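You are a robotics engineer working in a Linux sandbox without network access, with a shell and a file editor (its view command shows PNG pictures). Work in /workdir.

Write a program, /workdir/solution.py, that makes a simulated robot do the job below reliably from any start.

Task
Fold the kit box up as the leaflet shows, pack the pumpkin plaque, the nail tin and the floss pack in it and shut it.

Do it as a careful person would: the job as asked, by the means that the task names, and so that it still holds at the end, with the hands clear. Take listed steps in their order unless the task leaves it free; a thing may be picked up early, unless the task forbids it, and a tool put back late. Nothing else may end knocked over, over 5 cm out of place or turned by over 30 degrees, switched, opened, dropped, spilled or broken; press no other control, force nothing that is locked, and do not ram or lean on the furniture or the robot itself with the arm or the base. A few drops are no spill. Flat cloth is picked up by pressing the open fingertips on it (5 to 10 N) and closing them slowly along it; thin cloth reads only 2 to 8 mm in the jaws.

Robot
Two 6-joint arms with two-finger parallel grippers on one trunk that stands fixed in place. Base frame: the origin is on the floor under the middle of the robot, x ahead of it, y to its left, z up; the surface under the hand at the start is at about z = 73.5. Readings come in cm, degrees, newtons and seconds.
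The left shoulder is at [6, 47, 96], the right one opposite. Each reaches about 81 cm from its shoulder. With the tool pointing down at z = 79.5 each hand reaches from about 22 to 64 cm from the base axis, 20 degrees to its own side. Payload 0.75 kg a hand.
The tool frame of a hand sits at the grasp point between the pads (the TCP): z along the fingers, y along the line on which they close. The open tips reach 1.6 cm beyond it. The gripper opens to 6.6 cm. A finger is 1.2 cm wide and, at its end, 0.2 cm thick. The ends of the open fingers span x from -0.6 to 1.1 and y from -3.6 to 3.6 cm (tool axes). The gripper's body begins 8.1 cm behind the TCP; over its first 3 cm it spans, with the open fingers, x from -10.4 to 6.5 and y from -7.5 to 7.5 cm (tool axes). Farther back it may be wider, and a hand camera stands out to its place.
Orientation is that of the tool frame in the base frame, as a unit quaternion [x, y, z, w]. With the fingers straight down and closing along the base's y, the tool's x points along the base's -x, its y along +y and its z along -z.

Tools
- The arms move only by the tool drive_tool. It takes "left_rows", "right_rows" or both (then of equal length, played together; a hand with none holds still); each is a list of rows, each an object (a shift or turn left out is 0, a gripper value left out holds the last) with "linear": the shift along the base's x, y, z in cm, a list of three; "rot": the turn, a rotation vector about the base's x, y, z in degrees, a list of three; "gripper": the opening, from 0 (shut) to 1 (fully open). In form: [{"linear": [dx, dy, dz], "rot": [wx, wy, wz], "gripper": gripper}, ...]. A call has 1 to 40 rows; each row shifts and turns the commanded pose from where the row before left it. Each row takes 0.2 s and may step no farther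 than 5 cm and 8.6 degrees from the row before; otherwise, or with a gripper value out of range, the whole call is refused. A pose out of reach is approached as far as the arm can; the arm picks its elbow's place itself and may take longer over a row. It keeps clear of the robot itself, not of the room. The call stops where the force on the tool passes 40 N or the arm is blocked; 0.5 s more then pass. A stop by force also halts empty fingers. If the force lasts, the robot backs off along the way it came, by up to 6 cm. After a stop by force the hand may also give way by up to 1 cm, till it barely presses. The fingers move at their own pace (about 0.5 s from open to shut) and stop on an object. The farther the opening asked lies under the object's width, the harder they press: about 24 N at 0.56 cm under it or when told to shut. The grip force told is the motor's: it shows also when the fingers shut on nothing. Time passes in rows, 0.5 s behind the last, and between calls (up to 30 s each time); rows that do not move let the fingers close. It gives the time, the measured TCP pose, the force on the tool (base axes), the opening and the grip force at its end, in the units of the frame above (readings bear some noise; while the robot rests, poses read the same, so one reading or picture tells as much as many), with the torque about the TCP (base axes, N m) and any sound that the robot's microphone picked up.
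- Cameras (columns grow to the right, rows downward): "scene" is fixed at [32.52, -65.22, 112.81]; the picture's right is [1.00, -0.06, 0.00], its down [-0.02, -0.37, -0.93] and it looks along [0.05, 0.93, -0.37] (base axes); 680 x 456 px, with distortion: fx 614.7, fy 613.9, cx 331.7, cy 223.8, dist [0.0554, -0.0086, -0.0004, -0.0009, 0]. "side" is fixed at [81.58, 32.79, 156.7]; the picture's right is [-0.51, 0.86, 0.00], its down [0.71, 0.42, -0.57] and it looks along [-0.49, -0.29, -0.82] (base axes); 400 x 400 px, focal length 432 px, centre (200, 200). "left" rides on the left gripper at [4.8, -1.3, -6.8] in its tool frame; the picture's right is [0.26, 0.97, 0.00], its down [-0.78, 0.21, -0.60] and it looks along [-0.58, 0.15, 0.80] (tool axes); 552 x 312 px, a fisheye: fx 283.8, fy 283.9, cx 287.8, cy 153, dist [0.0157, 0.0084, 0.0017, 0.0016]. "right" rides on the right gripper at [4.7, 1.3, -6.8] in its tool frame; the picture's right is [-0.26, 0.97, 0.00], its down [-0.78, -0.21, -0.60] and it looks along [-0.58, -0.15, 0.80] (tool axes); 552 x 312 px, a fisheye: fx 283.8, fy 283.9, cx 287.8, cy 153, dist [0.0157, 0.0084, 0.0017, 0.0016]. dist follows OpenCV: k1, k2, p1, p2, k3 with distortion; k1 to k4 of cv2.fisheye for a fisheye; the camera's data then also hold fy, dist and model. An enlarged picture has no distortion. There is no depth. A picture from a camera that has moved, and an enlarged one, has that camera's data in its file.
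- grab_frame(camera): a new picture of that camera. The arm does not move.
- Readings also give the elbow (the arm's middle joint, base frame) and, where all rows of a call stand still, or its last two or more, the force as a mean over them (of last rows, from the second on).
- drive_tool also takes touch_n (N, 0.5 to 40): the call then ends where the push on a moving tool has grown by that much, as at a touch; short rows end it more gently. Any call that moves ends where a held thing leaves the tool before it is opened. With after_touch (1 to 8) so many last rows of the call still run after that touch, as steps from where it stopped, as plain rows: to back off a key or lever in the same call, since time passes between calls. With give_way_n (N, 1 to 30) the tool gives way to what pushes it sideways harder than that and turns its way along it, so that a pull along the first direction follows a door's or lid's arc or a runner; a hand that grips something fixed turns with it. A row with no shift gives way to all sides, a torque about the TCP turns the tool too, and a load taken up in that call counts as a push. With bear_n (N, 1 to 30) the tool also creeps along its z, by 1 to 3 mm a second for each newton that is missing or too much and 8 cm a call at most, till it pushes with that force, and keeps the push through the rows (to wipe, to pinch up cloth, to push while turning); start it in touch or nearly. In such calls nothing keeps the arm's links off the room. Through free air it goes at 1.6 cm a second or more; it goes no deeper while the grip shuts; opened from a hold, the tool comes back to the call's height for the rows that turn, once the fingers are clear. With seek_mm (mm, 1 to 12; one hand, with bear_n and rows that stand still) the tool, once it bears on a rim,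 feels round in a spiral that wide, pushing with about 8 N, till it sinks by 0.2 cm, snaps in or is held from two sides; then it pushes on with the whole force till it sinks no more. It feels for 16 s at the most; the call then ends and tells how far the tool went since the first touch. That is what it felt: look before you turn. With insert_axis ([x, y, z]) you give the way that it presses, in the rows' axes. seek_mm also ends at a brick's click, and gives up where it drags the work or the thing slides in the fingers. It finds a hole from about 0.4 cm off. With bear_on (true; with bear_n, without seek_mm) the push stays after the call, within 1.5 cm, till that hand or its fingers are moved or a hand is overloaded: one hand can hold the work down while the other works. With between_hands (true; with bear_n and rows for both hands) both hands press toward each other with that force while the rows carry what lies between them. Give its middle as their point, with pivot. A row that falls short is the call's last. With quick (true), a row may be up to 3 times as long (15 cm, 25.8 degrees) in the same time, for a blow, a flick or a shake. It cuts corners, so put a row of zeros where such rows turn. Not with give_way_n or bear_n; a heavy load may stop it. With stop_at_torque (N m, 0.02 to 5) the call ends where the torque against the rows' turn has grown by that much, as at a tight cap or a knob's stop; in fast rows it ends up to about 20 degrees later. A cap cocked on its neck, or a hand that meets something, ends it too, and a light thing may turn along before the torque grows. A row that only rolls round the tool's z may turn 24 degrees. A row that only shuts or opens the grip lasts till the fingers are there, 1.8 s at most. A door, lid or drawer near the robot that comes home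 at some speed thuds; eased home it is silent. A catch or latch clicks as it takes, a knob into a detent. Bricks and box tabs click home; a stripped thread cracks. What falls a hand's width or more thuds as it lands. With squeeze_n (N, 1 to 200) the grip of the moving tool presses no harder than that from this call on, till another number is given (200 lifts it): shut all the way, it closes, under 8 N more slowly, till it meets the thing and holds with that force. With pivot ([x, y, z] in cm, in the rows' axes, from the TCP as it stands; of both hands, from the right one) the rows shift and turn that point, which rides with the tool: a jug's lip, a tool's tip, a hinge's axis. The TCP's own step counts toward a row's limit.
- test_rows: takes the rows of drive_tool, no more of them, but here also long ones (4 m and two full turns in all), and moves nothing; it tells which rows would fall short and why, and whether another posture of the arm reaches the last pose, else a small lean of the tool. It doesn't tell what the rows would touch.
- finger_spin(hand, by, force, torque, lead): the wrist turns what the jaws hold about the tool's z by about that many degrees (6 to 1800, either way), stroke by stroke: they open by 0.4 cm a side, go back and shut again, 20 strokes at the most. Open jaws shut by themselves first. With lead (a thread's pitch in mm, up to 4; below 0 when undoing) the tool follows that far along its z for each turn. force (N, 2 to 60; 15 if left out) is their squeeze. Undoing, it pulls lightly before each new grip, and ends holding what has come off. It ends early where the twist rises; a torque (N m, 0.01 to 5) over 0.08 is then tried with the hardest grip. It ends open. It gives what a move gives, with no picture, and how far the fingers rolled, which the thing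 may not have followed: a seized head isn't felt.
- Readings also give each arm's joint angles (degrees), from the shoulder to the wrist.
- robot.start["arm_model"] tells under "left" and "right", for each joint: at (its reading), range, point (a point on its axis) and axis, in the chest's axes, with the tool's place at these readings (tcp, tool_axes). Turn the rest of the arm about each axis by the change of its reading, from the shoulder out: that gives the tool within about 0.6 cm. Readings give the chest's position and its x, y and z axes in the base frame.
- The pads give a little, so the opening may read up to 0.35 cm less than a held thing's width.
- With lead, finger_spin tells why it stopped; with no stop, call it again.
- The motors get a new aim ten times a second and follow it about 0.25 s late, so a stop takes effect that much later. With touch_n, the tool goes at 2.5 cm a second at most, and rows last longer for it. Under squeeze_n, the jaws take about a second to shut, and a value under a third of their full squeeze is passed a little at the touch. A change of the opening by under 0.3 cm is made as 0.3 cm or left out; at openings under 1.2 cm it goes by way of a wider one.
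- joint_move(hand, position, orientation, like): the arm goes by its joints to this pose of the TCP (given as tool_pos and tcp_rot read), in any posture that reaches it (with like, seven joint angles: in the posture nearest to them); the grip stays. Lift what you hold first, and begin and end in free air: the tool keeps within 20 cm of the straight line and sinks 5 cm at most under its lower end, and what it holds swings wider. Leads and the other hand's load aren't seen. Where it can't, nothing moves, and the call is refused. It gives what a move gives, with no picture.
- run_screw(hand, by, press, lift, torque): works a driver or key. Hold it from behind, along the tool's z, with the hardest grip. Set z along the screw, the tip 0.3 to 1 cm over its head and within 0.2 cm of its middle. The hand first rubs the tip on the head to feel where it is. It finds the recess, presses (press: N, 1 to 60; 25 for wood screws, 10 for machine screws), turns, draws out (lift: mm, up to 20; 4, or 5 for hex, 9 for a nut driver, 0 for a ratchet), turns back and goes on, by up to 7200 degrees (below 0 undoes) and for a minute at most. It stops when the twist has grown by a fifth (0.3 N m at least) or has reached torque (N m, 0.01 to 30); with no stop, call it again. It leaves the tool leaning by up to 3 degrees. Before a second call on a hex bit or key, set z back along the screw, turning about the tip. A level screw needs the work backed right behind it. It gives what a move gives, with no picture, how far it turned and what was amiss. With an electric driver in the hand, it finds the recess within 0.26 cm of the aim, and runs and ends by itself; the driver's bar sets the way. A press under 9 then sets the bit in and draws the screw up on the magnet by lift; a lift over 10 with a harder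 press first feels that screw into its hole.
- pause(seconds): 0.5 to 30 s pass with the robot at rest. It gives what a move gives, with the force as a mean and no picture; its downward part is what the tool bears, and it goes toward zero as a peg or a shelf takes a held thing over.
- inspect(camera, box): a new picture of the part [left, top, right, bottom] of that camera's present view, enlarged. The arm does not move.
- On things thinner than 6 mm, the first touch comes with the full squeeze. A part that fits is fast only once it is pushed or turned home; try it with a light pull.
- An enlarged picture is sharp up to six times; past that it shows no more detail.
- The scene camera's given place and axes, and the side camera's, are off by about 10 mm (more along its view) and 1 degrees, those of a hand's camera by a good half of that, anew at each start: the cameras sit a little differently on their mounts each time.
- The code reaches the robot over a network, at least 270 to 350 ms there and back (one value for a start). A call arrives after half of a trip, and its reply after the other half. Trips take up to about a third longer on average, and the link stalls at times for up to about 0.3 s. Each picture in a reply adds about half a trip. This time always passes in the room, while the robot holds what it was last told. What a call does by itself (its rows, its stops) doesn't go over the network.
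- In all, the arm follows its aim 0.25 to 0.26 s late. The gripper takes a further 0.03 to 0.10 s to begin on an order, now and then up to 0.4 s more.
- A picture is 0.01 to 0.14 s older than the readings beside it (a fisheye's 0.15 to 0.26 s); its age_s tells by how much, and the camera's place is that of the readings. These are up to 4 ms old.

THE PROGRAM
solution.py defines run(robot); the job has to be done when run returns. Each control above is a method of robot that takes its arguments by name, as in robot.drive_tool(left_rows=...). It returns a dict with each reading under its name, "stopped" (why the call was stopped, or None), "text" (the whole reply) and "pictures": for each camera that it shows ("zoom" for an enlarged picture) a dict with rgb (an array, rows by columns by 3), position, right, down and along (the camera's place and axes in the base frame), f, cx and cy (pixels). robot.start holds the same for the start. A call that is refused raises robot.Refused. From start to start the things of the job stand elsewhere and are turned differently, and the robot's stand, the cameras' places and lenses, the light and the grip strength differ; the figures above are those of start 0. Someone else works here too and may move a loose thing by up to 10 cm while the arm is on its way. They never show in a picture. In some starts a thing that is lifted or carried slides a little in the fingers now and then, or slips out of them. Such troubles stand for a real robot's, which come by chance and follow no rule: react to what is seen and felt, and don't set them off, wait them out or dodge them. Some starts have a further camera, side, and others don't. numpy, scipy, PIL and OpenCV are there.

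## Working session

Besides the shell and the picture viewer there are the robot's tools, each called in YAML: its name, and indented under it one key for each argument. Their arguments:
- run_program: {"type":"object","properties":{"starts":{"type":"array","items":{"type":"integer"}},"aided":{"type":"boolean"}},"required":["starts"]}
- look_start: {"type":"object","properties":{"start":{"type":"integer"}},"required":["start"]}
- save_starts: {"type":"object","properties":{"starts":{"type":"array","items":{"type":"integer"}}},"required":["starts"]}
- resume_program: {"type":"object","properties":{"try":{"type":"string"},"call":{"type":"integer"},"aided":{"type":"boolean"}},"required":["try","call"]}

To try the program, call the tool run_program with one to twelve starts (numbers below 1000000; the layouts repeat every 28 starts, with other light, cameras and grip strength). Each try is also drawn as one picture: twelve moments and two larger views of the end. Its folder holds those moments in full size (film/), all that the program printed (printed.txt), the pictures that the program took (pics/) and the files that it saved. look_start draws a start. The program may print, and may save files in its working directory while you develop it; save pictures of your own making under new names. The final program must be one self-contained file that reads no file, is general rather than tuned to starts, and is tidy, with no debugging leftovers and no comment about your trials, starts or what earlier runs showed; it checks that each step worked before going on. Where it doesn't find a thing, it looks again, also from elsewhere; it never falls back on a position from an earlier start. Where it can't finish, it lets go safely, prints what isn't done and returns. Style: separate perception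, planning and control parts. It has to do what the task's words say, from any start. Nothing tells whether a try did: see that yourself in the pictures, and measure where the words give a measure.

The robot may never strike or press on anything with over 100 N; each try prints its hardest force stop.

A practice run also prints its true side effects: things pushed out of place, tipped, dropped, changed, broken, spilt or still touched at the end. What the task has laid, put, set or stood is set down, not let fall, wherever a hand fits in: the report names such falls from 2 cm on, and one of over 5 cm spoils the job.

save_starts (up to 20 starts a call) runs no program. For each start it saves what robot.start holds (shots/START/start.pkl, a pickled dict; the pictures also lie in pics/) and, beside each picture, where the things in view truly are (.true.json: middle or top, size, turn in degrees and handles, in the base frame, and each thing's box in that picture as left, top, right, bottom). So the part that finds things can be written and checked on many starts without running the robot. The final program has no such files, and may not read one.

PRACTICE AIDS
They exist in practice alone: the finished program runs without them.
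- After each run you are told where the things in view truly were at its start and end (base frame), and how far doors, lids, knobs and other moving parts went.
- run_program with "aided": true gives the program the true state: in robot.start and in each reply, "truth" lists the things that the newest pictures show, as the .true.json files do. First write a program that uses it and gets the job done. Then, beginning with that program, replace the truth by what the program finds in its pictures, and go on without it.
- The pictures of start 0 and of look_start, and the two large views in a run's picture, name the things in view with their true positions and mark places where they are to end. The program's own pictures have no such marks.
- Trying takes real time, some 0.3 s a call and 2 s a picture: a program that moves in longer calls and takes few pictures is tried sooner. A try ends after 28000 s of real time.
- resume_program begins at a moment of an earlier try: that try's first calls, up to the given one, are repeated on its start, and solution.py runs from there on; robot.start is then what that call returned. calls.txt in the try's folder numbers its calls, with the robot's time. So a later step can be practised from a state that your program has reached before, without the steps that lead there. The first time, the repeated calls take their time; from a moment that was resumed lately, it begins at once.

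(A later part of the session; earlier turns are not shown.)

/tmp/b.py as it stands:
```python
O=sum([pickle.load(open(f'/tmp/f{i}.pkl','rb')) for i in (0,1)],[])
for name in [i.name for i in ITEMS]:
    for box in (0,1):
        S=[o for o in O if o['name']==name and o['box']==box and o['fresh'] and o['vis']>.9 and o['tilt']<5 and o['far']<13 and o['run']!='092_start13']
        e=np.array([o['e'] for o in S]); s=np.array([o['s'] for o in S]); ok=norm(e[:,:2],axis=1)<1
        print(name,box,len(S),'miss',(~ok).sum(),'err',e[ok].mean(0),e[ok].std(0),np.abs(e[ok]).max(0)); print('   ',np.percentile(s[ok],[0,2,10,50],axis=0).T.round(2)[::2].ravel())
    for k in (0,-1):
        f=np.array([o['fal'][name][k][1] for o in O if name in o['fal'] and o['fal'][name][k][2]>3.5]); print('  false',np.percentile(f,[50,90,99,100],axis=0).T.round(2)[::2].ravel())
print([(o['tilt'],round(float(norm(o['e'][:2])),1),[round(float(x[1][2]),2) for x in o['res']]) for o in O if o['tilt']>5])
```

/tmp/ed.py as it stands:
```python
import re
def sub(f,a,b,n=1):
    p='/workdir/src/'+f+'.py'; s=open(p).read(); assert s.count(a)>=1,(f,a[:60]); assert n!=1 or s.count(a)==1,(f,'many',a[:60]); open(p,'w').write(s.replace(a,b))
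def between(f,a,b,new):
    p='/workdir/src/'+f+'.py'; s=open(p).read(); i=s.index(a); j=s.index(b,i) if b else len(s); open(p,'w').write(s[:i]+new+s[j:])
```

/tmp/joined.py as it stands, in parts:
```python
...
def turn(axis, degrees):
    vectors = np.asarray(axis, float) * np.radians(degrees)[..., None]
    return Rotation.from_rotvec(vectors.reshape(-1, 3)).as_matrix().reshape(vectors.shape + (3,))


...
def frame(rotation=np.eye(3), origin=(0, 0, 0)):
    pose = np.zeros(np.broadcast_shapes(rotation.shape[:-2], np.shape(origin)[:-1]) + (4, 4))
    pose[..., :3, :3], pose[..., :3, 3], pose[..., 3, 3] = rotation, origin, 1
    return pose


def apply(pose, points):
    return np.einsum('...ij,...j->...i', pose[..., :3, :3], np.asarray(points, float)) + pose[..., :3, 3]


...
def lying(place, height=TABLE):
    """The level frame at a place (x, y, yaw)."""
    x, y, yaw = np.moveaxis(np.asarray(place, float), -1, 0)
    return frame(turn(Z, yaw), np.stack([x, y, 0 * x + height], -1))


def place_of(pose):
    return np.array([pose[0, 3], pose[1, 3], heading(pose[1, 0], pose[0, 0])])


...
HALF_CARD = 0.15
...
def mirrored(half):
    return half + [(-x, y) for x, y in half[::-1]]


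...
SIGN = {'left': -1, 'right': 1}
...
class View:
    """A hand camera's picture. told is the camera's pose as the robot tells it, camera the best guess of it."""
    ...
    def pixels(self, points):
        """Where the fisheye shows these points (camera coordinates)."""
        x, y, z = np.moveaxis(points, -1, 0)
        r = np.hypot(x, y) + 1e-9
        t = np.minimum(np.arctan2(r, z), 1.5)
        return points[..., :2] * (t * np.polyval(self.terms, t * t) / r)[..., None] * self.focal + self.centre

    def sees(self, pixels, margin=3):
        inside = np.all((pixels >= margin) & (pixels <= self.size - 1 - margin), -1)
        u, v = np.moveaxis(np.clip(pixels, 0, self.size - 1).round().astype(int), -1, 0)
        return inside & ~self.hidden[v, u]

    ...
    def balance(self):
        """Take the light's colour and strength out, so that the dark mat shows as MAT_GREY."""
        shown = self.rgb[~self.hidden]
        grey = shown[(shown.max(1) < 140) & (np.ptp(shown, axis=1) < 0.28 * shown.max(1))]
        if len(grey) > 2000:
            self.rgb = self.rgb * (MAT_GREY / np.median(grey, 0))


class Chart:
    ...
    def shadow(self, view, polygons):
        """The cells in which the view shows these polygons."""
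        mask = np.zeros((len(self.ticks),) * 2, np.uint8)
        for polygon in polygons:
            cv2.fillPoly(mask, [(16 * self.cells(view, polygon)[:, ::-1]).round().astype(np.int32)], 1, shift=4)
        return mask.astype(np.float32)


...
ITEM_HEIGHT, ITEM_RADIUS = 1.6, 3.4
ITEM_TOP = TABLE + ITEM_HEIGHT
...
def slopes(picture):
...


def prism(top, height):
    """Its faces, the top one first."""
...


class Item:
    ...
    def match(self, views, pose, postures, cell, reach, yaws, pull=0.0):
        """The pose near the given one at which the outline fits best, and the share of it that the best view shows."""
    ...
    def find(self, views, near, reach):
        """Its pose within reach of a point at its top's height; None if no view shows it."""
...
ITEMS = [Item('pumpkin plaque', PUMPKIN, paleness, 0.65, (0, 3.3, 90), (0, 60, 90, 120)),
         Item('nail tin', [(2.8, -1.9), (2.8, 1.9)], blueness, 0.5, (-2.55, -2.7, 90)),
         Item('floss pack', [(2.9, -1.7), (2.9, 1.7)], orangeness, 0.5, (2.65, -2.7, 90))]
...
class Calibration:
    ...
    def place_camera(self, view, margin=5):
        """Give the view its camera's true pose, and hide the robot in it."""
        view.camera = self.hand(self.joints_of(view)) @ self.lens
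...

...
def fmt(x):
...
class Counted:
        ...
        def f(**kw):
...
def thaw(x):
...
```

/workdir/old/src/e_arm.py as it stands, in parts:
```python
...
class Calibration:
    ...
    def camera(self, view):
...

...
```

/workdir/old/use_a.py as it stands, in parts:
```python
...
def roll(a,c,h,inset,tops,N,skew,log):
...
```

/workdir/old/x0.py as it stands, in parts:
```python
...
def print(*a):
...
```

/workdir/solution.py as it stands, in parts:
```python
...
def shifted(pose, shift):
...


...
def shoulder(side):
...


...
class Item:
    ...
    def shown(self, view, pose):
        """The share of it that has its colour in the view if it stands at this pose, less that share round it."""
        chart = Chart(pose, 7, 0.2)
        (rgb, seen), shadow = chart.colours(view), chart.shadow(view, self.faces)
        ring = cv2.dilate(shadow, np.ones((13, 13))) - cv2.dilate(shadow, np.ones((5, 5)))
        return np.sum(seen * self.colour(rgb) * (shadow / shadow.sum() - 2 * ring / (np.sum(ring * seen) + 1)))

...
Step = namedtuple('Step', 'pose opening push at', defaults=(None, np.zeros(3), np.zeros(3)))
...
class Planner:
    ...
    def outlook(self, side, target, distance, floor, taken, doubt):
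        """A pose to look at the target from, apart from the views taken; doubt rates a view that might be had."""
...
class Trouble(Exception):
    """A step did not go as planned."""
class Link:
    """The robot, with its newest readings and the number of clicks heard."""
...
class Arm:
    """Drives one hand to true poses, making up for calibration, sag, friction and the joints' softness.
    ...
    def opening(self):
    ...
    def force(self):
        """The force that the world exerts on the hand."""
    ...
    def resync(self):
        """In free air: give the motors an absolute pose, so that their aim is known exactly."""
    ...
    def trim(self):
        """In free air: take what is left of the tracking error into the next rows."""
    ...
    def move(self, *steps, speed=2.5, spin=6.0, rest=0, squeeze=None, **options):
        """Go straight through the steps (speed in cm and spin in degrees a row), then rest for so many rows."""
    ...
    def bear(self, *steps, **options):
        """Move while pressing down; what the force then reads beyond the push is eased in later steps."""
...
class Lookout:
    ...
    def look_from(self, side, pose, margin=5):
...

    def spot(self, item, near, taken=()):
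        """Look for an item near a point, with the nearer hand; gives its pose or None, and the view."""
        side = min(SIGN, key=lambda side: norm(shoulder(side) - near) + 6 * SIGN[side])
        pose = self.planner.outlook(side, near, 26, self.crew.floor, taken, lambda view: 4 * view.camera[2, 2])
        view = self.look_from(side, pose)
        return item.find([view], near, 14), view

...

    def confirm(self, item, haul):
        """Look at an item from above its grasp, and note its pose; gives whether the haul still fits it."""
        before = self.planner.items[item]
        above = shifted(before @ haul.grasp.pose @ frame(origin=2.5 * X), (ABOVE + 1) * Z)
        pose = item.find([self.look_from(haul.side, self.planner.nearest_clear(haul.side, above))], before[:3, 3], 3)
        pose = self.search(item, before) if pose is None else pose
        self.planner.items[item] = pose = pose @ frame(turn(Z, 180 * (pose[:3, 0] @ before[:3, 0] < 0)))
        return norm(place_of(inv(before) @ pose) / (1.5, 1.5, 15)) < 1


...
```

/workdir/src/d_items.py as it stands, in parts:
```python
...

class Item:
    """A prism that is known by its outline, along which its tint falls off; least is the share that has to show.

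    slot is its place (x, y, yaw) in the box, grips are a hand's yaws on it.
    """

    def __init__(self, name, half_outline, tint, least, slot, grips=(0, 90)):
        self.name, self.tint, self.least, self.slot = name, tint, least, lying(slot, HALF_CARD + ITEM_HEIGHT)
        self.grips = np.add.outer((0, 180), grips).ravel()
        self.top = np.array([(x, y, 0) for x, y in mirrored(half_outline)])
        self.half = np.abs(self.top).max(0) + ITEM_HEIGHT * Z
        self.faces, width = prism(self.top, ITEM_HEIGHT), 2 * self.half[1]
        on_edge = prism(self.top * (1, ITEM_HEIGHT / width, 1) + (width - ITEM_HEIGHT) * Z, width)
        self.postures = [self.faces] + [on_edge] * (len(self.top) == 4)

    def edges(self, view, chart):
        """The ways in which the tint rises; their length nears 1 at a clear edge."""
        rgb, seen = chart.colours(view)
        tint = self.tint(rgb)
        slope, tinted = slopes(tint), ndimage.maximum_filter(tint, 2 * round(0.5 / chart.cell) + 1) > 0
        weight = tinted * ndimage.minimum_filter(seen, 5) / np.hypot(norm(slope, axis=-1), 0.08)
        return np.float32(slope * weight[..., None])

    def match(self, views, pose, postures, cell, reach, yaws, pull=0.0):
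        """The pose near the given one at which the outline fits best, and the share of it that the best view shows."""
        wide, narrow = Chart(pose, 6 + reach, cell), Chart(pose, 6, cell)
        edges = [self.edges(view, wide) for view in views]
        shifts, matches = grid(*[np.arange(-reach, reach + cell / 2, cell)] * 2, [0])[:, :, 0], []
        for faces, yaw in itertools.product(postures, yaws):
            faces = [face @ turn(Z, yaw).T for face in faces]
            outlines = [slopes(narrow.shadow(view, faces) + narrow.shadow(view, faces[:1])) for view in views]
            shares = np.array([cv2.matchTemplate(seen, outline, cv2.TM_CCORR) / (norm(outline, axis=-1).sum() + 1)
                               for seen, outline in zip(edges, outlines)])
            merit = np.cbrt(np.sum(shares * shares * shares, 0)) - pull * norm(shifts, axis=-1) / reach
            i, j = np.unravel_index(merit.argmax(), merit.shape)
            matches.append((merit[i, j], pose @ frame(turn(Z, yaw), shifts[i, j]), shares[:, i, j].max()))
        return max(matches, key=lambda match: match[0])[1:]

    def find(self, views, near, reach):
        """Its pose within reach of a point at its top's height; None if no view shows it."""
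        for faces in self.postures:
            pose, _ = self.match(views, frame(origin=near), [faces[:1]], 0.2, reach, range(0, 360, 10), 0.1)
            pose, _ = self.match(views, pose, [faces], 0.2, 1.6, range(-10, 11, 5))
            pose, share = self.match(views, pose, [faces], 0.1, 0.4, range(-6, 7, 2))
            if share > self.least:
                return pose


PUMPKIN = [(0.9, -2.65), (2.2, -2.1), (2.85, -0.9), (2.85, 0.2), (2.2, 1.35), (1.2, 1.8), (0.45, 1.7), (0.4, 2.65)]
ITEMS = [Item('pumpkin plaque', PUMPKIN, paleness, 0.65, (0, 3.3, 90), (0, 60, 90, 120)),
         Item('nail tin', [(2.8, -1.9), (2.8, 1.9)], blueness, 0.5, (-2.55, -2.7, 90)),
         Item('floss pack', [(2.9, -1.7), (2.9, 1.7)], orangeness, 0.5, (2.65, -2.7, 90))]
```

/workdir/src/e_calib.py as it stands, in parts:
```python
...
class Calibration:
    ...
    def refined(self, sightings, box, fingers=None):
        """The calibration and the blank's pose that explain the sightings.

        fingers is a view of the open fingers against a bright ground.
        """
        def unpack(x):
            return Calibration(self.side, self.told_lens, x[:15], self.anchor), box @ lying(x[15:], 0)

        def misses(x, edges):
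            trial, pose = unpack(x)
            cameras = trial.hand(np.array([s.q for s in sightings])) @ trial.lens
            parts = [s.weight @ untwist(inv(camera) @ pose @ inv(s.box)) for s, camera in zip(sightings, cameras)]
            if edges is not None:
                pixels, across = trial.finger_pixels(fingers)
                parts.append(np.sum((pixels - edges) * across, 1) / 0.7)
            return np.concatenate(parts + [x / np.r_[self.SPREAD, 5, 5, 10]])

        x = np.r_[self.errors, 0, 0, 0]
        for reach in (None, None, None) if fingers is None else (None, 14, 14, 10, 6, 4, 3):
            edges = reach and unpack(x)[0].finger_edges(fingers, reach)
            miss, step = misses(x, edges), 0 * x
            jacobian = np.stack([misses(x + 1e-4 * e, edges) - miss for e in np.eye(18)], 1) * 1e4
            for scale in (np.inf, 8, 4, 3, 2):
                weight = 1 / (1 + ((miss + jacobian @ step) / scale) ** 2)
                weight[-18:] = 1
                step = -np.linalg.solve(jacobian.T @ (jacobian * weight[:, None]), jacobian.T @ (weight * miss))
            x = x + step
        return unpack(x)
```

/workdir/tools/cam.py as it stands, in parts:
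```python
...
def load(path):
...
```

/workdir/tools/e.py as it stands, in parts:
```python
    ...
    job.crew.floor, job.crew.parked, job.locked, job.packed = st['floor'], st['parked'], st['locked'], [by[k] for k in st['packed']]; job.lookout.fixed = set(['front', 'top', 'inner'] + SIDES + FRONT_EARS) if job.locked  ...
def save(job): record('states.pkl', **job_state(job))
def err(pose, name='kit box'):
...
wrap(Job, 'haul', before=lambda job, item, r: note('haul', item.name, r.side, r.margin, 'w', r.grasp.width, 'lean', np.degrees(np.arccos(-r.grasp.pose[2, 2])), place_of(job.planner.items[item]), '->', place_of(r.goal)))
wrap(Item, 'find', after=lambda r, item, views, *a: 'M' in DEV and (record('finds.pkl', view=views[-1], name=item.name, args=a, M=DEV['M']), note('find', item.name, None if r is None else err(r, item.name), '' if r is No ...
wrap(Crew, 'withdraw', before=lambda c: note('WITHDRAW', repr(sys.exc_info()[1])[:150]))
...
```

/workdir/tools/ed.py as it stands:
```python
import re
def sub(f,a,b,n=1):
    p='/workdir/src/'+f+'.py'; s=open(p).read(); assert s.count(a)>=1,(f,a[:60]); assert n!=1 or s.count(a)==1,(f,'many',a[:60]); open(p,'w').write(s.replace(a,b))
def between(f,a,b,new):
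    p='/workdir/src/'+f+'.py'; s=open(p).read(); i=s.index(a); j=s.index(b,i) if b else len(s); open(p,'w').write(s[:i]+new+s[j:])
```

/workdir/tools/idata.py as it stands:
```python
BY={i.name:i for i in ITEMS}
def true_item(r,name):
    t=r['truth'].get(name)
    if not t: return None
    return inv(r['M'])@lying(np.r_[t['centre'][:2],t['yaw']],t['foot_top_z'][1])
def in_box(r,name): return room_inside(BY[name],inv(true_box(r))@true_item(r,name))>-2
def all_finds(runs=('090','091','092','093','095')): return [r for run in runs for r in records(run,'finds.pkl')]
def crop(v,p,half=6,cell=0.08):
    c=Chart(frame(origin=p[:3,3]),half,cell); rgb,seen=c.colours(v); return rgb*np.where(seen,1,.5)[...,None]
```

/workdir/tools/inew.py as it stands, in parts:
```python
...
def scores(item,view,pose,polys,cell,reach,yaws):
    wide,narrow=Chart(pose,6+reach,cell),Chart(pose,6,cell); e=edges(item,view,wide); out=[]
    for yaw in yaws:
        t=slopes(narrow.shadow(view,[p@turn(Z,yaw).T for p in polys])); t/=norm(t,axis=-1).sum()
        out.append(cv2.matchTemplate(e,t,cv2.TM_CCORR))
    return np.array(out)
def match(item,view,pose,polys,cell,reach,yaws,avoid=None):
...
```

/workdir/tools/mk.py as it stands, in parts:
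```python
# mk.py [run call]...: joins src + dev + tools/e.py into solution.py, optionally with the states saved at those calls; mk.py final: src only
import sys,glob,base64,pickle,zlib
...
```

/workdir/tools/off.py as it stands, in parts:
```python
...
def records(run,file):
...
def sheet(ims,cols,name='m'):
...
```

View /workdir/pics/m.png

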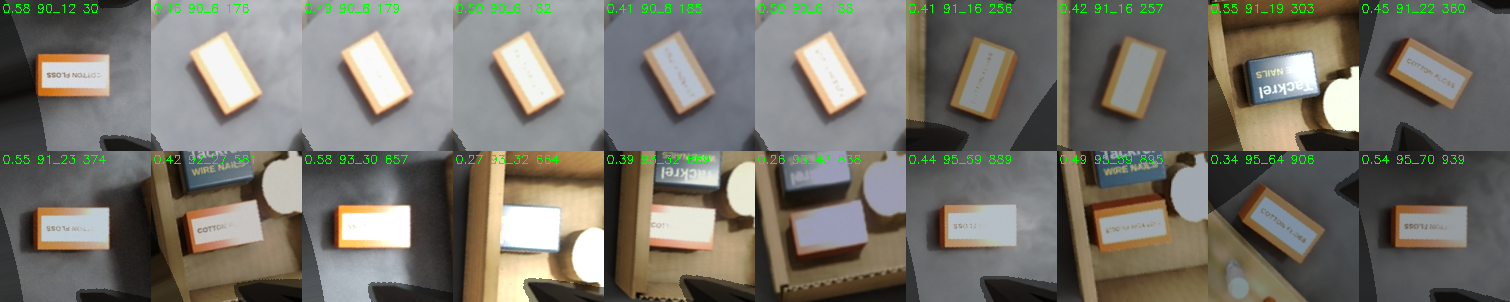

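```bash
cd /workdir && PYTHONPATH=tools python3 - <<'EOF'
from ed import *
between('d_items','    def find(self','PUMPKIN =','''    def find(self, views, near, reach):
        """Its pose within reach of a point at its top's height; None if no view shows it.

        Glare may wash out part of its outline, so less of that has to show right at the point.
        """
        matches = []
        for faces in self.postures:
            pose, _ = self.match(views, frame(origin=near), faces[:1], 0.2, reach, range(0, self.period, 10), 0.1)
            pose, _ = self.match(views, pose, faces, 0.2, 1.6, range(-10, 11, 5))
            matches.append(self.match(views, pose, faces, 0.1, 0.4, range(-6, 7, 2)))
        pose, share = max(matches, key=lambda match: match[1])
        return pose if share > (0.42 if norm(pose[:3, 3] - near) < 1 else 0.57) else None


''')
between('d_items','class Item:','    def edges','''class Item:
    """A prism that is known by its outline, along which its tint falls off; a cuboid may also stand on its edge.

    slot is its place (x, y, yaw) in the box, grips are a hand's yaws on it.
    """

    def __init__(self, name, half_outline, tint, slot, grips=(0, 90)):
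        self.name, self.tint, self.slot = name, tint, lying(slot, HALF_CARD + ITEM_HEIGHT)
        self.grips = np.add.outer((0, 180), grips).ravel()
        self.top = np.array([(x, y, 0) for x, y in mirrored(half_outline)])
        self.half = np.abs(self.top).max(0) + ITEM_HEIGHT * Z
        self.faces, width = prism(self.top, ITEM_HEIGHT), 2 * self.half[1]
        on_edge = prism(self.top * (1, ITEM_HEIGHT / width, 1) + (width - ITEM_HEIGHT) * Z, width)
        self.postures, self.period = ([self.faces, on_edge], 180) if len(self.top) == 4 else ([self.faces], 360)

''')
sub('d_items','def match(self, views, pose, postures,','def match(self, views, pose, faces,')
sub('d_items','''        for faces, yaw in itertools.product(postures, yaws):
            faces = [face @ turn(Z, yaw).T for face in faces]
            outlines = [slopes(narrow.shadow(view, faces) + narrow.shadow(view, faces[:1])) for view in views]
''','''        for yaw in yaws:
            turned = [face @ turn(Z, yaw).T for face in faces]
            outlines = [slopes(narrow.shadow(view, turned) + narrow.shadow(view, turned[:1])) for view in views]
''')
sub('d_items','paleness, 0.65,','paleness,'); sub('d_items','blueness, 0.5,','blueness,'); sub('d_items','orangeness, 0.5,','orangeness,')
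EOF
cat runs/093_start30/pics/006_left.json; ls runs/093_start30/pics | grep png | head -32 | tr '\n' ' '; cat tools/picof.py
cat >> tools/idata.py <<'EOF'
def view_of(path,cal=None,margin=8):
    j=json.load(open(path[:-3]+'json')); j['rgb']=cv2.imread(path)[...,::-1]; v=View(j)
    if cal: cal.place_camera(v,30)
    v.balance()
    if cal: cal.place_camera(v,margin)
    return v
def pics_of(run): return sorted([p for p in glob.glob(f'runs/{run}/pics/*.png') if '/000_' not in p],key=lambda p:int(p.split('/')[-1].split('_')[0]))
EOF
cat > /tmp/a.py <<'EOF'
exec(open('tools/idata.py').read())
runs=[f.split('/')[-2] for f in sorted(glob.glob('runs/09[0-2]_*/states.pkl'))]; runs=list({r.split('_')[1]:r for r in runs}.values())
for run in runs[int(sys.argv[2])::2]:
    st=next(records(run+'/','states.pkl'),None) or next(r for r in records(run,'states.pkl') if r['run']==run)
    cal={s:thaw(st['arms'][s]['calibration']) for s in SIGN}
    V=[view_of(p,cal[p[:-4].split('_')[-1]]) for p in pics_of(run)[:21]]; line=[]; t0=time.time()
    for it in ITEMS:
        p=it.find(V,(40,0,ITEM_TOP),32)
        if p is None: line.append(None); continue
        e=place_of(inv(true_item(st,it.name))@p); e[2]=(e[2]+90)%180-90; line.append((fmt(e),f'{it.match(V,p,it.faces,.1,.1,[0])[1]:.2f}'))
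    print(run,line,round(time.time()-t0),flush=True)
EOF
export OMP_NUM_THREADS=1; (tools/py /tmp/a.py 0 > /tmp/o0 2>&1 & sleep 3; tools/py /tmp/a.py 1 > /tmp/o1 2>&1; wait) & sleep 560; cat /tmp/o0 /tmp/o1
```

```text
{"position": [28.94, 10.79, 111.69], "right": [-0.237, 0.9668, 0.0955], "down": [0.9423, 0.2048, 0.2646], "along": [0.2363, 0.1527, -0.9596], "f": 283.8, "cx": 287.8, "cy": 153.0, "fy": 283.9, "dist": [0.0157, 0.0084, 0.0017, 0.0016], "model": "fisheye", "age_s": 0.224}000_left.png 000_right.png 000_scene.png 000_side.png 006_left.png 009_left.png 011_left.png 014_left.png 017_left.png 019_left.png 022_left.png 024_left.png 027_left.png 030_left.png 033_left.png 038_right.png 040_right.png 043_right.png 045_right.png 048_right.png 050_right.png 053_right.png 055_right.png 058_right.png 061_right.png 072_left.png 096_left.png 1000_left.png 1002_left.png 1004_left.png 1015_left.png 1017_left.png # picof.py RUN FIRST LAST: the pictures taken between these calls
import sys,glob,os
def pics(run):
    calls=[l.split() for l in open(f'/workdir/runs/{run}/calls.txt')]
    grabs=[(int(c[0]),float(c[1])) for c in calls if c[3]=='grab_frame']
    files=sorted(glob.glob(f'/workdir/runs/{run}/pics/*.png'),key=lambda f:int(os.path.basename(f).split('_')[0]))
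    files=[f for f in files if not os.path.basename(f).startswith('000')]
    return grabs,files
if __name__=='__main__':
    g,f=pics(sys.argv[1]); print(len(g),len(f),file=sys.stderr)
    for (n,t),p in zip(g,f):
        if int(sys.argv[2])<=n<=int(sys.argv[3]): print(n,t,os.path.basename(p),file=sys.stderr); print(p)
092_start0 [('[-0.2 0.1 -1.5]', '0.86'), ('[-0.1 0.4 0.5]', '0.91'), ('[-0.0 -0.1 -0.5]', '0.86')] 46
Traceback (most recent call last):
  File "<string>", line 1, in <module>
    from off import *; exec(compile(open(sys.argv[1]).read() if len(sys.argv)>1 else sys.stdin.read(),'script','exec'))
                       ~~~~^^^^^^^^^^^^^^^^^^^^^^^^^^^^^^^^^^^^^^^^^^^^^^^^^^^^^^^^^^^^^^^^^^^^^^^^^^^^^^^^^^^^^^^^^^^^
  File "script", line 8, in <module>
  File "/tmp/joined.py", line 770, in find
    pose, _ = self.match(views, frame(origin=near), faces[:1], 0.2, reach, range(0, self.period, 10), 0.1)
              ~~~~~~~~~~^^^^^^^^^^^^^^^^^^^^^^^^^^^^^^^^^^^^^^^^^^^^^^^^^^^^^^^^^^^^^^^^^^^^^^^^^^^^^^^^^^
  File "/tmp/joined.py", line 760, in match
    matches.append((merit[i, j], pose @ frame(turn(Z, yaw), shifts[i, j]), shares[:, i, j].max()))
                                                                           ~~~~~~^^^^^^^^^
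IndexError: too many indices for array: array is 1-dimensional, but 3 were indexed
Traceback (most recent call last):
  File "<string>", line 1, in <module>
    from off import *; exec(compile(open(sys.argv[1]).read() if len(sys.argv)>1 else sys.stdin.read(),'script','exec'))
                       ~~~~^^^^^^^^^^^^^^^^^^^^^^^^^^^^^^^^^^^^^^^^^^^^^^^^^^^^^^^^^^^^^^^^^^^^^^^^^^^^^^^^^^^^^^^^^^^^
  File "script", line 8, in <module>
  File "/tmp/joined.py", line 770, in find
    pose, _ = self.match(views, frame(origin=near), faces[:1], 0.2, reach, range(0, self.period, 10), 0.1)
              ~~~~~~~~~~^^^^^^^^^^^^^^^^^^^^^^^^^^^^^^^^^^^^^^^^^^^^^^^^^^^^^^^^^^^^^^^^^^^^^^^^^^^^^^^^^^
  File "/tmp/joined.py", line 760, in match
    matches.append((merit[i, j], pose @ frame(turn(Z, yaw), shifts[i, j]), shares[:, i, j].max()))
                                                                           ~~~~~~^^^^^^^^^
IndexError: too many indices for array: array is 1-dimensional, but 3 were indexed
```

```bash
cd /workdir && for d in runs/09*; do echo -n "$(basename $d | sed s/start//):$(ls $d/pics 2>/dev/null | wc -l) "; done; echo; sed -i "s/09\[0-2\]_\*\/states.pkl'))\]/09[0-5]_*\/states.pkl')) if len(pics_of(f.split('\/')[-2]))>30]/" /tmp/a.py; export OMP_NUM_THREADS=1; tools/py /tmp/a.py 0 > /tmp/o0 2>&1 & sleep 3; tools/py /tmp/a.py 1 > /tmp/o1 2>&1; wait; cat /tmp/o0 /tmp/o1 | cut -c1-150
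```

```text
090_0:0 090_1:0 090_12:0 090_15:0 090_2:0 090_3:0 090_4:0 090_5:0 090_6:0 090_7:0 090_8:0 090_9:0 091_10:0 091_11:0 091_13:0 091_14:0 091_16:0 091_17:0 091_18:0 091_19:0 091_20:0 091_21:0 091_22:0 091_23:0 092_0:318 092_13:440 092_15:342 092_18:62 092_20:272 092_24:260 092_25:288 092_26:282 092_27:332 092_3:276 092_6:304 092_8:290 093_29:288 093_30:334 093_32:268 093_33:290 093_34:296 093_35:322 093_37:316 093_38:300 093_41:368 093_43:312 093_46:298 093_52:294 094_56:332 094_59:424 094_64:286 094_67:306 094_68:324 094_70:332 094_72:302 094_73:276 094_75:284 094_76:338 094_77:306 094_78:300 095_59:352 095_64:302 095_67:292 095_70:294 095_73:308 096_73:4 
Still running in the background as job /tmp/bash_jobs.1000/1ad5ad95b703 (pid 6141).
```

```bash
cd /workdir && sed -n 379,388p runs/094_start73/calls.txt | cut -c1-600; cat runs/096_start73/printed.txt | cut -c1-900
```

```text
379 1060.7 s drive_tool
380 1061.1 s grab_frame
381 1070.3 s drive_tool
382 1071.8 s drive_tool
383 1073.7 s drive_tool
384 1075.0 s drive_tool
385 1076.7 s drive_tool
386 1078.6 s drive_tool
387 1079.7 s joint_move
388 1083.1 s drive_tool
stopped in row 3 (left hand): the force on the tool passed its limit at 168 N (the readings are from after the stop); the commanded pose is now the measured one
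{'time': 1075.0, 'left_tool_pos': [49.52, 21.76, 75.49], 'left_tcp_rot': [0.908, 0.42, 0.006, -0.007], 'left_ft_force': [2.2, -0.5, 4.0], 'left_ft_torque': [0.12, 0.24, -0.04], 'left_grip_width': 5.64, 'left_grip_force': 0.1, 'left_joint angles': [30.5, 46.0, 0.0, 78.6, -1.3, 55.6, -99.2], 'left_elbow': [28.21, 33.91, 112.51]}
[('front wall', 3), ('right front ear', 75), ('wall top', 1), ('left front ear', 90), ('inner wall', 26), ('right side', 85), ('left side', 70), ('right back ear', 75), ('left back ear', 61), ('back wall', 0)] [([45.3, 28.2, 73.6], 27.0)]
```

```bash
cat /tmp/o0 /tmp/o1 | tr -d "'()" | cut -c1-110; cd /workdir; grep -h "STOP" runs/09[0-35]_*/log.txt | grep -o -E "row [0-9]+.*at [0-9]+ N" | sed -E 's/ \(.*at /:/' | sort -t: -k2 -n | tr '\n' ';'
```

```text
092_start0 [[-0.2 0.1 -1.5], 0.86, [-0.1 0.4 0.5], 0.91, [-0.0 -0.1 -0.5], 0.86] 42
092_start15 [[-0.2 -0.0 1.4], 0.90, [0.1 0.2 -0.6], 0.91, [0.0 -0.1 1.4], 0.78] 43
092_start24 [[-0.1 0.1 -1.2], 0.90, [-0.1 0.3 2.8], 0.74, None] 42
092_start26 [[-0.0 0.2 0.9], 0.89, [0.0 0.2 -2.1], 0.80, [-0.1 3.1 -0.1], 0.63] 42
092_start3 [[-0.1 -0.1 -1.2], 0.86, [-0.1 0.1 -2.2], 0.92, [0.2 -2.8 1.8], 0.65] 41
092_start8 [[-0.1 0.2 0.8], 0.87, [0.1 -0.1 -2.2], 0.90, [-0.2 2.8 0.8], 0.68] 43
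093_start30 [[-0.1 -0.0 -1.3], 0.88, [-0.0 0.1 -1.3], 0.76, [0.1 -2.9 -1.3], 0.64] 42
093_start33 [[-0.1 0.1 -0.9], 0.88, [0.1 -0.2 -0.9], 0.88, [0.0 2.9 1.1], 0.65] 43
093_start35 [[0.0 -0.0 -4.6], 0.87, [-0.1 0.1 0.4], 0.93, [0.1 0.2 -0.6], 0.82] 43
093_start38 [[0.1 -0.1 -1.4], 0.85, [0.2 0.3 1.6], 0.78, [-0.3 -2.8 -1.4], 0.64] 42
093_start43 [[-0.2 -0.1 1.4], 0.91, [0.2 0.1 -0.6], 0.89, [-0.0 -0.1 1.4], 0.78] 41
093_start52 [[-0.0 0.1 -1.4], 0.91, [-0.1 0.3 2.6], 0.75, None] 40
095_start64 [[-0.1 0.2 0.6], 0.88, [0.1 -0.2 -0.4], 0.90, [-0.2 2.9 -0.4], 0.61] 41
095_start70 [[-0.1 -0.2 -0.5], 0.88, [-0.3 1.3 -1.5], 0.41, [-0.2 -0.0 -0.5], 0.85] 39
092_start13 [[-0.1 0.3 -0.9], 0.89, [-0.1 -0.2 0.1], 0.89, [0.1 0.1 1.1], 0.81] 43
092_start20 [[-0.1 0.1 -2.8], 0.90, [0.2 0.1 -0.8], 0.88, [-0.1 -0.1 2.2], 0.86] 44
092_start25 [[-0.1 0.2 -0.9], 0.86, [0.2 0.1 1.1], 0.87, [-0.1 -0.1 1.1], 0.78] 42
092_start27 [[-0.1 0.1 1.2], 0.83, [0.0 0.1 0.2], 0.92, [0.0 -0.1 1.2], 0.91] 42
092_start6 [[-0.0 0.1 -1.2], 0.91, [-0.2 0.2 -2.2], 0.90, [-0.0 0.2 -0.2], 0.83] 42
093_start29 [[-0.2 0.0 -3.0], 0.86, [0.0 -0.1 -2.0], 0.91, [0.2 3.3 -3.0], 0.62] 42
093_start32 [[0.0 -0.2 -0.5], 0.90, [0.1 0.0 0.5], 0.79, [-0.1 -0.0 0.5], 0.83] 42
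093_start34 [[-0.0 0.1 -1.0], 0.89, [-0.2 0.2 0.0], 0.83, [-0.1 0.1 0.0], 0.92] 42
093_start37 [[-0.1 -0.0 -0.8], 0.86, [-0.1 0.2 0.2], 0.90, None] 43
093_start41 [[-0.1 0.3 -1.1], 0.91, [-0.2 -0.1 -0.1], 0.89, [-0.2 3.1 -0.1], 0.58] 41
093_start46 [[0.0 0.0 -0.3], 0.83, [0.1 0.2 -2.3], 0.84, [-0.1 0.2 0.7], 0.89] 42
095_start59 [[-0.1 -0.1 -1.3], 0.85, [-0.1 0.2 -2.3], 0.89, [0.2 -2.9 2.7], 0.66] 40
095_start67 [[-0.0 -0.3 -1.4], 0.84, [-0.1 0.1 0.6], 0.92, [-0.2 2.9 -2.4], 0.60] 41
095_start73 [[-0.0 0.1 -1.1], 0.88, [0.1 0.2 -1.1], 0.81, [0.1 -0.1 0.9], 0.88] 39
row 15:40 N;row 19:40 N;row 2:40 N;row 2:40 N;row 2:40 N;row 2:40 N;row 2:40 N;row 3:40 N;row 3:40 N;row 3:40 N;row 4:40 N;row 4:40 N;row 5:40 N;row 5:40 N;row 5:40 N;row 5:40 N;row 6:40 N;row 6:40 N;row 7:40 N;row 7:40 N;row 8:40 N;row 8:40 N;row 9:40 N;row 9:40 N;row 2:42 N;row 3:42 N;row 5:42 N;row 7:42 N;row 8:42 N;row 1:43 N;row 37:43 N;row 6:43 N;row 7:43 N;row 9:43 N;row 2:44 N;row 4:44 N;row 6:44 N;row 6:44 N;row 2:46 N;row 4:46 N;row 5:47 N;row 15:48 N;row 16:48 N;row 23:49 N;row 2:49 N;row 3:52 N;row 5:52 N;row 3:54 N;row 5:55 N;row 5:57 N;row 5:57 N;row 5:59 N;row 5:63 N;
```

```bash
cd /workdir && cat > /tmp/c.py <<'EOF'
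exec(open('tools/idata.py').read())
ims=[]
for run,k in (('092_start8',2),('093_start52',2),('095_start70',1)):
    st=next(r for r in records(run,'states.pkl') if r['run']==run); it=ITEMS[k]
    cal={s:thaw(st['arms'][s]['calibration']) for s in SIGN}
    V=[view_of(p,cal[p[:-4].split('_')[-1]]) for p in pics_of(run)[:21]]; T=true_item(st,it.name)
    V=[v for v in V if v.sees(v.pixels(apply(inv(v.camera),T[:3,3])))][:10]
    for v in V:
        im=np.uint8(np.clip(crop(v,T)*.8,0,255)).copy(); cv2.putText(im,' '.join(f'{it.match([v],T,f,c,c,[0])[1]:.2f}' for f,c in ((it.faces[:1],.2),(it.faces,.2),(it.faces,.1))),(2,12),0,.4,(0,255,0)); ims.append(im)
    while len(ims)%10: ims.append(ims[0]*0)
sheet(ims,10)
EOF
tools/py /tmp/c.py
```

```text
(no output)
```

View /workdir/pics/m.png

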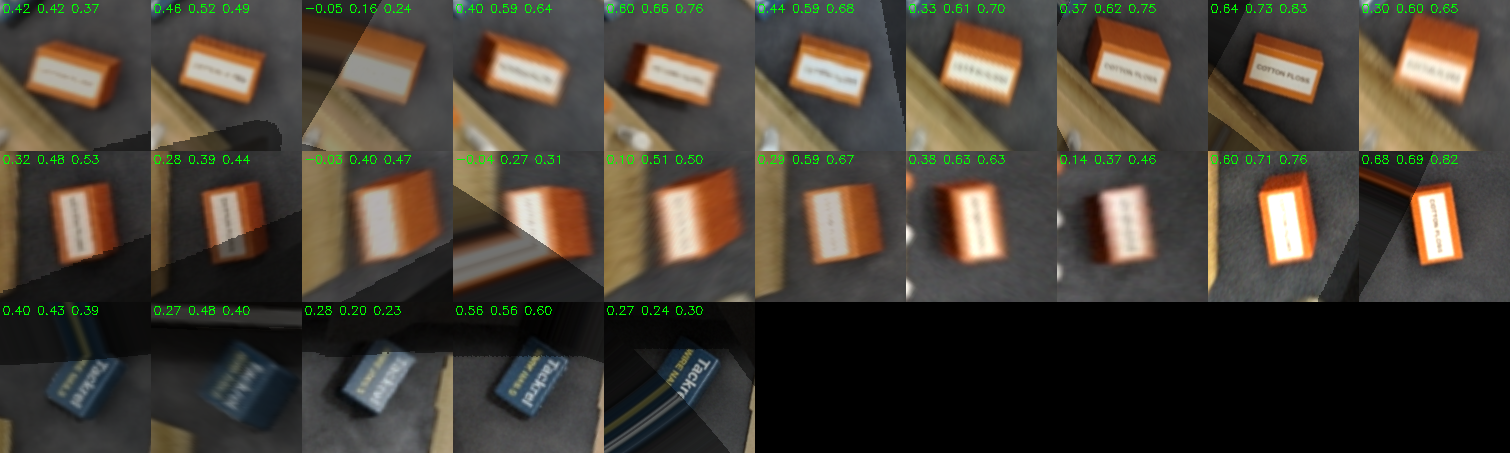

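```bash
cd /workdir && PYTHONPATH=tools python3 - <<'EOF'
from ed import *
sub('d_items','''            turned = [face @ turn(Z, yaw).T for face in faces]
            outlines = [slopes(narrow.shadow(view, turned) + narrow.shadow(view, turned[:1])) for view in views]
''','''            outlines = [slopes(narrow.shadow(view, [face @ turn(Z, yaw).T for face in faces])) for view in views]
''')
sub('d_items','else ([self.faces], 360)','else ([[self.top]], 360)')
sub('d_items','faces[:1], 0.2, reach, range(0, self.period, 10), 0.1)','faces[:1], 0.25, reach, range(0, self.period, 12), 0.1)')
sub('d_items','faces, 0.2, 1.6, range(-10, 11, 5))','faces, 0.2, 4, range(-20, 21, 5))')
EOF
cp /tmp/a.py /tmp/setup_test.py
cat > /tmp/a.py <<'EOF'
exec(open('tools/idata.py').read())
R=all_finds(); out=[]; t0=time.time()
def find(item,v,near,faces):
    p,s0=item.match([v],frame(origin=near),faces[:1],.25,14,range(0,item.period,12),.1)
    p,s1=item.match([v],p,faces,.2,4,range(-20,21,5)); p,s2=item.match([v],p,faces,.1,.4,range(-6,7,2)); return p,(s0,s1,s2)
for n,r in enumerate(R):
    if r['run']=='092_start13' and n%6>1: continue
    v=thaw(r['view']); item=BY[r['name']]; T=true_item(r,item.name); t=r['truth'][item.name]
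    res=[find(item,v,r['args'][0],f) for f in item.postures]; p,s=max(res,key=lambda x:x[1][2]); e=place_of(inv(T)@p); e[2]=(e[2]+90)%180-90
    vis=v.sees(v.pixels(apply(inv(v.camera)@T,np.linspace(item.top,np.roll(item.top,-1,0),5).reshape(-1,3)))).mean()
    fal={}
    for it in ITEMS[n%3:][:1]:
        w=copy.copy(v); m=np.uint8(v.hidden); P=true_item(r,it.name); cv2.fillPoly(m,[cv2.convexHull(np.int32(v.pixels(apply(inv(v.camera)@P,np.vstack(it.faces)*1.3))))],1); w.hidden=m>0
        fal[it.name]=[(q,f,norm((q-P)[:2,3])) for q,f in [find(it,w,r['args'][0],fc) for fc in it.postures]]
    out.append(dict(k=n,run=r['run'],name=item.name,e=e,s=s,p=p,res=res,vis=vis,tilt=t['tilt'],fresh=t['n']>=r['n']-1,box=in_box(r,item.name),fal=fal,far=norm((T[:3,3]-r['args'][0])[:2])))
pickle.dump(out,open(f'/tmp/f0.pkl','wb')); pickle.dump([],open(f'/tmp/f1.pkl','wb')); print(time.time()-t0)
EOF
cp /tmp/a.py /tmp/find_test.py
export OMP_NUM_THREADS=1; tools/py /tmp/setup_test.py 0 > /tmp/o0 2>&1 & sleep 3; tools/py /tmp/find_test.py; wait; cat /tmp/o0 | tr -d "'()" | cut -c1-110; tools/py /tmp/b.py | cut -c1-700
```

```text
287.48027443885803
092_start0 [[-0.1 0.1 1.5], 0.84, [-0.1 0.3 -0.5], 0.93, [-0.1 -0.1 -0.5], 0.88] 24
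092_start15 [[-0.2 -0.1 1.4], 0.90, [0.2 0.2 1.4], 0.89, [0.0 0.0 -0.6], 0.90] 24
092_start24 [[-0.1 0.2 -1.2], 0.91, [-0.0 0.3 2.8], 0.78, [0.0 -0.0 -2.2], 0.91] 27
092_start26 [[-0.2 0.2 -1.1], 0.88, [0.1 0.2 -1.1], 0.79, [0.1 0.8 -0.1], 0.57] 28
092_start3 [[-0.2 -0.1 -1.2], 0.88, [-0.0 0.1 0.8], 0.93, [-0.1 -0.0 -1.2], 0.89] 25
092_start8 [[-0.1 0.1 -1.2], 0.88, [0.1 -0.1 -1.2], 0.90, [-0.0 -0.0 -2.2], 0.91] 26
093_start30 [[-0.2 -0.0 -2.3], 0.89, [-0.0 0.1 0.7], 0.74, [-0.0 0.0 -0.3], 0.92] 27
093_start33 [[-0.1 0.1 1.1], 0.88, [0.0 -0.1 -0.9], 0.87, [0.1 0.1 2.1], 0.92] 29
093_start35 [[0.1 0.0 1.4], 0.86, [-0.1 0.0 -0.6], 0.91, [0.1 0.1 -0.6], 0.93] 29
093_start38 [[0.1 -0.1 2.6], 0.89, [0.2 0.1 1.6], 0.80, [-0.2 0.1 -0.4], 0.89] 31
093_start43 [[-0.3 -0.1 1.4], 0.91, [0.2 0.1 0.4], 0.89, [-0.0 0.0 -0.6], 0.89] 26
093_start52 [[-0.1 0.1 -0.4], 0.88, [-0.1 0.3 -1.4], 0.79, [-0.0 0.0 -2.4], 0.94] 27
095_start64 [[-0.2 0.2 -1.4], 0.90, [0.1 -0.1 1.6], 0.90, [-0.1 0.0 -2.4], 0.80] 28
095_start70 [[-0.1 -0.2 -1.5], 0.86, [-0.3 1.2 -2.5], 0.44, [-0.2 0.1 -0.5], 0.89] 27
pumpkin plaque 0 177 miss 0 err [-0.02 -0.01 -0.33] [0.19 0.16 1.84] [0.63 0.56 4.75]
    [0.6  0.65 0.76 0.82 0.73 0.78 0.83 0.87]
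pumpkin plaque 1 79 miss 0 err [-0.02  0.02  0.08] [0.13 0.09 1.87] [0.34 0.25 4.39]
    [0.61 0.66 0.76 0.8  0.74 0.79 0.84 0.87]
  false [0.47 0.57 0.68 0.74 0.36 0.48 0.58 0.63]
  false [0.47 0.57 0.68 0.74 0.36 0.48 0.58 0.63]
nail tin 0 120 miss 0 err [ 0.02  0.02 -0.17] [0.19 0.13 1.15] [0.63 0.47 4.23]
    [0.43 0.48 0.68 0.8  0.54 0.62 0.71 0.82]
nail tin 1 52 miss 1 err [0.03 0.04 0.23] [0.14 0.1  1.27] [0.48 0.24 3.09]
    [0.51 0.65 0.7  0.79 0.59 0.73 0.9  0.92]
  false [0.   0.   0.29 0.39 0.   0.   0.29 0.3 ]
  false [0.   0.   0.38 0.55 0.   0.   0.26 0.39]
floss pack 0 197 miss 1 err [ 0.01 -0.01 -0.09] [0.14 0.12 0.97] [0.67 0.4  3.27]
    [0.27 0.35 0.48 0.64 0.4  0.46 0.77 0.91]
floss pack 1 67 miss 2 err [-0.01  0.02 -0.06] [0.15 0.16 1.13] [0.43 0.73 2.92]
    [0.31 0.37 0.57 0.65 0.41 0.71 0.83 0.9 ]
  false [0.17 0.32 0.49 0.56 0.17 0.3  0.39 0.44]
  false [0.23 0.48 0.61 0.68 0.21 0.35 0.45 0.49]
[(17, 0.3, [0.9, 0.66]), (17, 0.2, [0.94, 0.79]), (16, 0.1, [0.87, 0.41]), (17, 0.2, [0.87, 0.45]), (17, 0.6, [0.74, 0.34]), (17, 0.4, [0.82, 0.39]), (17, 0.0, [0.89, 0.61]), (90, 0.5, [0.28, 0.4]), (90, 0.1, [0.45, 0.83]), (90, 0.2, [0.37, 0.71]), (90, 0.3, [0.46, 0.8]), (90, 0.2, [0.4, 0.66]), (90, 0.0, [0.42, 0.65]), (90, 0.1, [0.43, 0.74]), (90, 0.3, [0.35, 0.69]), (90, 0.2, [0.45, 0.8]), (90, 0.1, [0.44, 0.71]), (90, 0.1, [0.39, 0.66]), (90, 0.2, [0.5, 0.82]), (90, 0.2, [0.39, 0.58]), (90, 0.1, [0.5, 0.83]), (90, 0.1, [0.38, 0.53]), (90, 0.0, [0.46, 0.72]), (90, 0.3, [0.39, 0.49]), (90, 0.1, [0.44, 0.8]), (90, 0.3, [0.4, 0.53]), (16, 0.4, [0.61, 0.39]), (16, 0.1, [0.84, 0.52]), (16, 0.1
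```

```bash
cd /workdir && PYTHONPATH=tools python3 - <<'EOF'
from ed import *
sub('d_items','''    slot is its place (x, y, yaw) in the box, grips are a hand's yaws on it.
''','''    least is the share of the outline that has to show, slot its place (x, y, yaw) in the box, grips a hand's yaws on it.
'''.replace("least is the share of the outline that has to show, slot","least is the share of it that has to show, slot").replace("share of it","outline's share"))
sub('d_items','half_outline, tint, slot,','half_outline, tint, least, slot,')
sub('d_items','self.name, self.tint, self.slot = name, tint, lying','self.name, self.tint, self.least, self.slot = name, tint, least, lying')
sub('d_items','share > (0.42 if norm(pose[:3, 3] - near) < 1 else 0.57) else','share > self.least - 0.12 * (norm(pose[:3, 3] - near) < 1) else')
sub('d_items','PUMPKIN, paleness,','PUMPKIN, paleness, 0.67,'); sub('d_items','], blueness,','], blueness, 0.55,'); sub('d_items','], orangeness,','], orangeness, 0.56,')
between('j_look','    def spot(','    def confirm','''    def spot(self, item, near, taken):
        """Look for an item near a point, with the nearer hand and apart from the views taken, which gain this one."""
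        side = min(SIGN, key=lambda side: norm(shoulder(side) - near) + 6 * SIGN[side])
        pose = self.planner.outlook(side, near, 26, self.crew.floor, taken, lambda view: 4 * view.camera[2, 2])
        taken.append(self.look_from(side, pose))
        return item.find(taken[-1:], near, 14)

    def search(self, item, *likely):
        """Look for an item at its likely poses and in the box, then all over the table.

        Where it turns up off the place that was looked at, a second view has to show it too.
        """
        places, views = [pose[:2, 3] for pose in (*likely, self.box)], []
        haunts = sorted(self.HAUNTS, key=lambda place: norm(place - places[0]))
        for place in places * 2 + haunts * 2:
            pose = self.spot(item, np.r_[place, ITEM_TOP], views)
            if pose is not None and norm(pose[:2, 3] - place) > 3:
                pose = self.spot(item, pose[:3, 3], views[-1:])
            if pose is not None:
                return pose
        raise Trouble(f'the {item.name} was not found')

''')
s=open('tools/e.py').read().replace("item.shown(views[-1], r)","f'{item.match(views[-1:], r, item.postures[0], .1, .1, [0])[1]:.2f}'"); open('tools/e.py','w').write(s)
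EOF
cat > tools/x_land.py <<'EOF'

np.set_printoptions(precision=2, suppress=True)
def run(robot):
    link = Link(robot); robot.start['pictures'].setdefault('left', robot.grab_frame(camera='left')['pictures']['left']) if 'left' not in robot.start['pictures'] else 0
    arm = Arm(link, 'left'); arm.drag = np.array([0, 1, 1, 0, -1, 0.]); arm.trim(); top = arm.pose(); at = Y * 2.8 * FLIP
    print(top[:3, 3], arm.opening())
    for n in range(8):
        low = Step(shifted(top, -Z), None, 0 * Z, at)
        try:
            arm.bear(low, low._replace(push=-7 * Z), speed=0.6)
            print('ok', arm.force(), arm.pose()[:3, 3])
        except Trouble as t: print(str(t)[18:110], arm.force())
        arm.move(Step(shifted(top, 4 * Z)), rest=1); arm.resync(); arm.move(Step(top), rest=1); arm.trim()
FLIP = 1
EOF
cat src/*.py tools/x_land.py > solution.py
```

```text
(no output)
```

resume_program:
  try: "094_start73"
  call: 383

```text
start 73: the program ran to its end; ended at 1118 s after 33 calls; force stops 0; side effects: none; picture: runs/097_start73/film.png
truly, at the start (base frame, cm): kit box middle [33.7, 17.0, 73.6], turned -23.0 degrees; pumpkin plaque middle [46.5, -11.0, 74.3], turned 54.0 degrees; kit box inside top [33.8, 17.1, 73.8], turned -23.0 degrees; nail tin middle [23.3, -8.4, 74.3], turned 24.0 degrees; floss pack middle [49.6, 4.4, 74.3], turned -170.0 degrees; string pin middle [34.8, -18.6, 75.9], turned -90.0 degrees; string pin middle [30.8, -18.6, 75.9], turned -90.0 degrees; string pin middle [38.8, -18.6, 75.9], turned -90.0 degrees; string pin middle [26.8, -18.6, 75.9], turned -90.0 degrees; string pin middle [34.8, -23.4, 75.9], turned -90.0 degrees; string pin middle [30.8, -23.4, 75.9], turned -90.0 degrees; string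 pin middle [42.8, -18.6, 75.9], turned -90.0 degrees; string pin middle [38.8, -23.4, 75.9], turned -90.0 degrees; string pin middle [26.8, -23.4, 75.9], turned -90.0 degrees; pin holder middle [34.8, -21.0, 74.5], turned -90.0 degrees; string pin middle [42.8, -23.4, 75.9], turned -90.0 degrees
truly, at the end (base frame, cm): kit box middle [45.8, 27.6, 73.7], turned 26.0 degrees; pumpkin plaque middle [46.5, -11.0, 74.3], turned 54.0 degrees; kit box inside top [45.7, 27.8, 73.8], turned 26.0 degrees; nail tin middle [23.3, -8.4, 74.3], turned 24.0 degrees; floss pack middle [49.6, 4.4, 74.3], turned -170.0 degrees; kit box right front ear middle [54.0, 22.7, 76.6], turned to 75.9 degrees (shut 90.0, open 0.0); kit box front wall middle [50.4, 18.4, 73.9], turned to 4.5 degrees (shut 90.0, open 0.0); kit box wall top middle [51.7, 15.7, 74.1], turned to 0.6 degrees (shut 90.0, open 0.0); kit box left front ear middle [43.8, 18.5, 77.1], turned to 90.5 degrees (shut 90.0, open 0.0); kit box inner wall middle [52.9, 13.4, 75.5], turned to 26.7 degrees (shut 90.0, open 0.0); kit box right side middle [53.0, 31.2, 76.3], turned to 82.7 degrees (shut 90.0, open 0.0); kit box left side middle [38.1, 23.8, 76.2], turned to 69.8 degrees (shut 90.0, open 0.0); kit box right back ear middle [46.9, 37.1, 76.6], turned to 75.4 degrees (shut 90.0, open 0.0); kit box left back ear middle [36.4, 32.7, 77.0], turned to 60.6 degrees (shut 90.0, open 0.0); kit box back wall middle [41.2, 36.9, 73.7], turned to -0.0 degrees (shut 90.0, open 0.0); leaflet middle [70.6, 8.3, 86.8], turned -91.0 degrees
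truly, parts that move: kit box back wall turns from 90 (shut) to 0 (open) degrees: -0 at the start, -2.3 to 0.1 on the way, -0 at the end; kit box right side turns from 90 (shut) to 0 (open) degrees: -0 at the start, -0 to 145.9 on the way, 82.7 at the end; kit box right back ear turns from 90 (shut) to 0 (open) degrees: 0 at the start, -19.4 to 141.5 on the way, 75.4 at the end; kit box left side turns from 90 (shut) to 0 (open) degrees: -0 at the start, -0 to 145.2 on the way, 69.8 at the end; kit box left back ear turns from 90 (shut) to 0 (open) degrees: 0 at the start, -18 to 142.3 on the way, 60.6 at the end; kit box front wall turns from 90 (shut) to 0 (open) degrees: -0 at the start, -0.1 to 18.3 on the way, 4.5 at the end; kit box right front ear turns from 90 (shut) to 0 (open) degrees: -0 at the start, -19.2 to 141.8 on the way, 75.9 at the end; kit box lid turns from 90 (shut) to 0 (open) degrees: 0 at the start, -0.1 to 0.1 on the way, -0 at the end
[50.92 21.17 77.54] 5.68
ok [ 1.4 -1.   9.8] [49.78 22.31 74.15]
ok [-0.3  1.   0.5] [50.46 21.39 75.84]
ok [-0.3  1.3  1.3] [50.46 21.59 75.79]
ok [-3.8  1.7  0.9] [50.35 21.53 75.56]
ok [ 0.2 -1.1  0.6] [50.5  21.43 75.9 ]
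ok [ 1.5 -0.8  1.5] [50.5  21.47 75.97]
ok [ 0.3 -1.3  1.1] [50.65 21.35 76.04]
ok [-1.4  0.3  0.6] [50.53 21.41 75.84]
```

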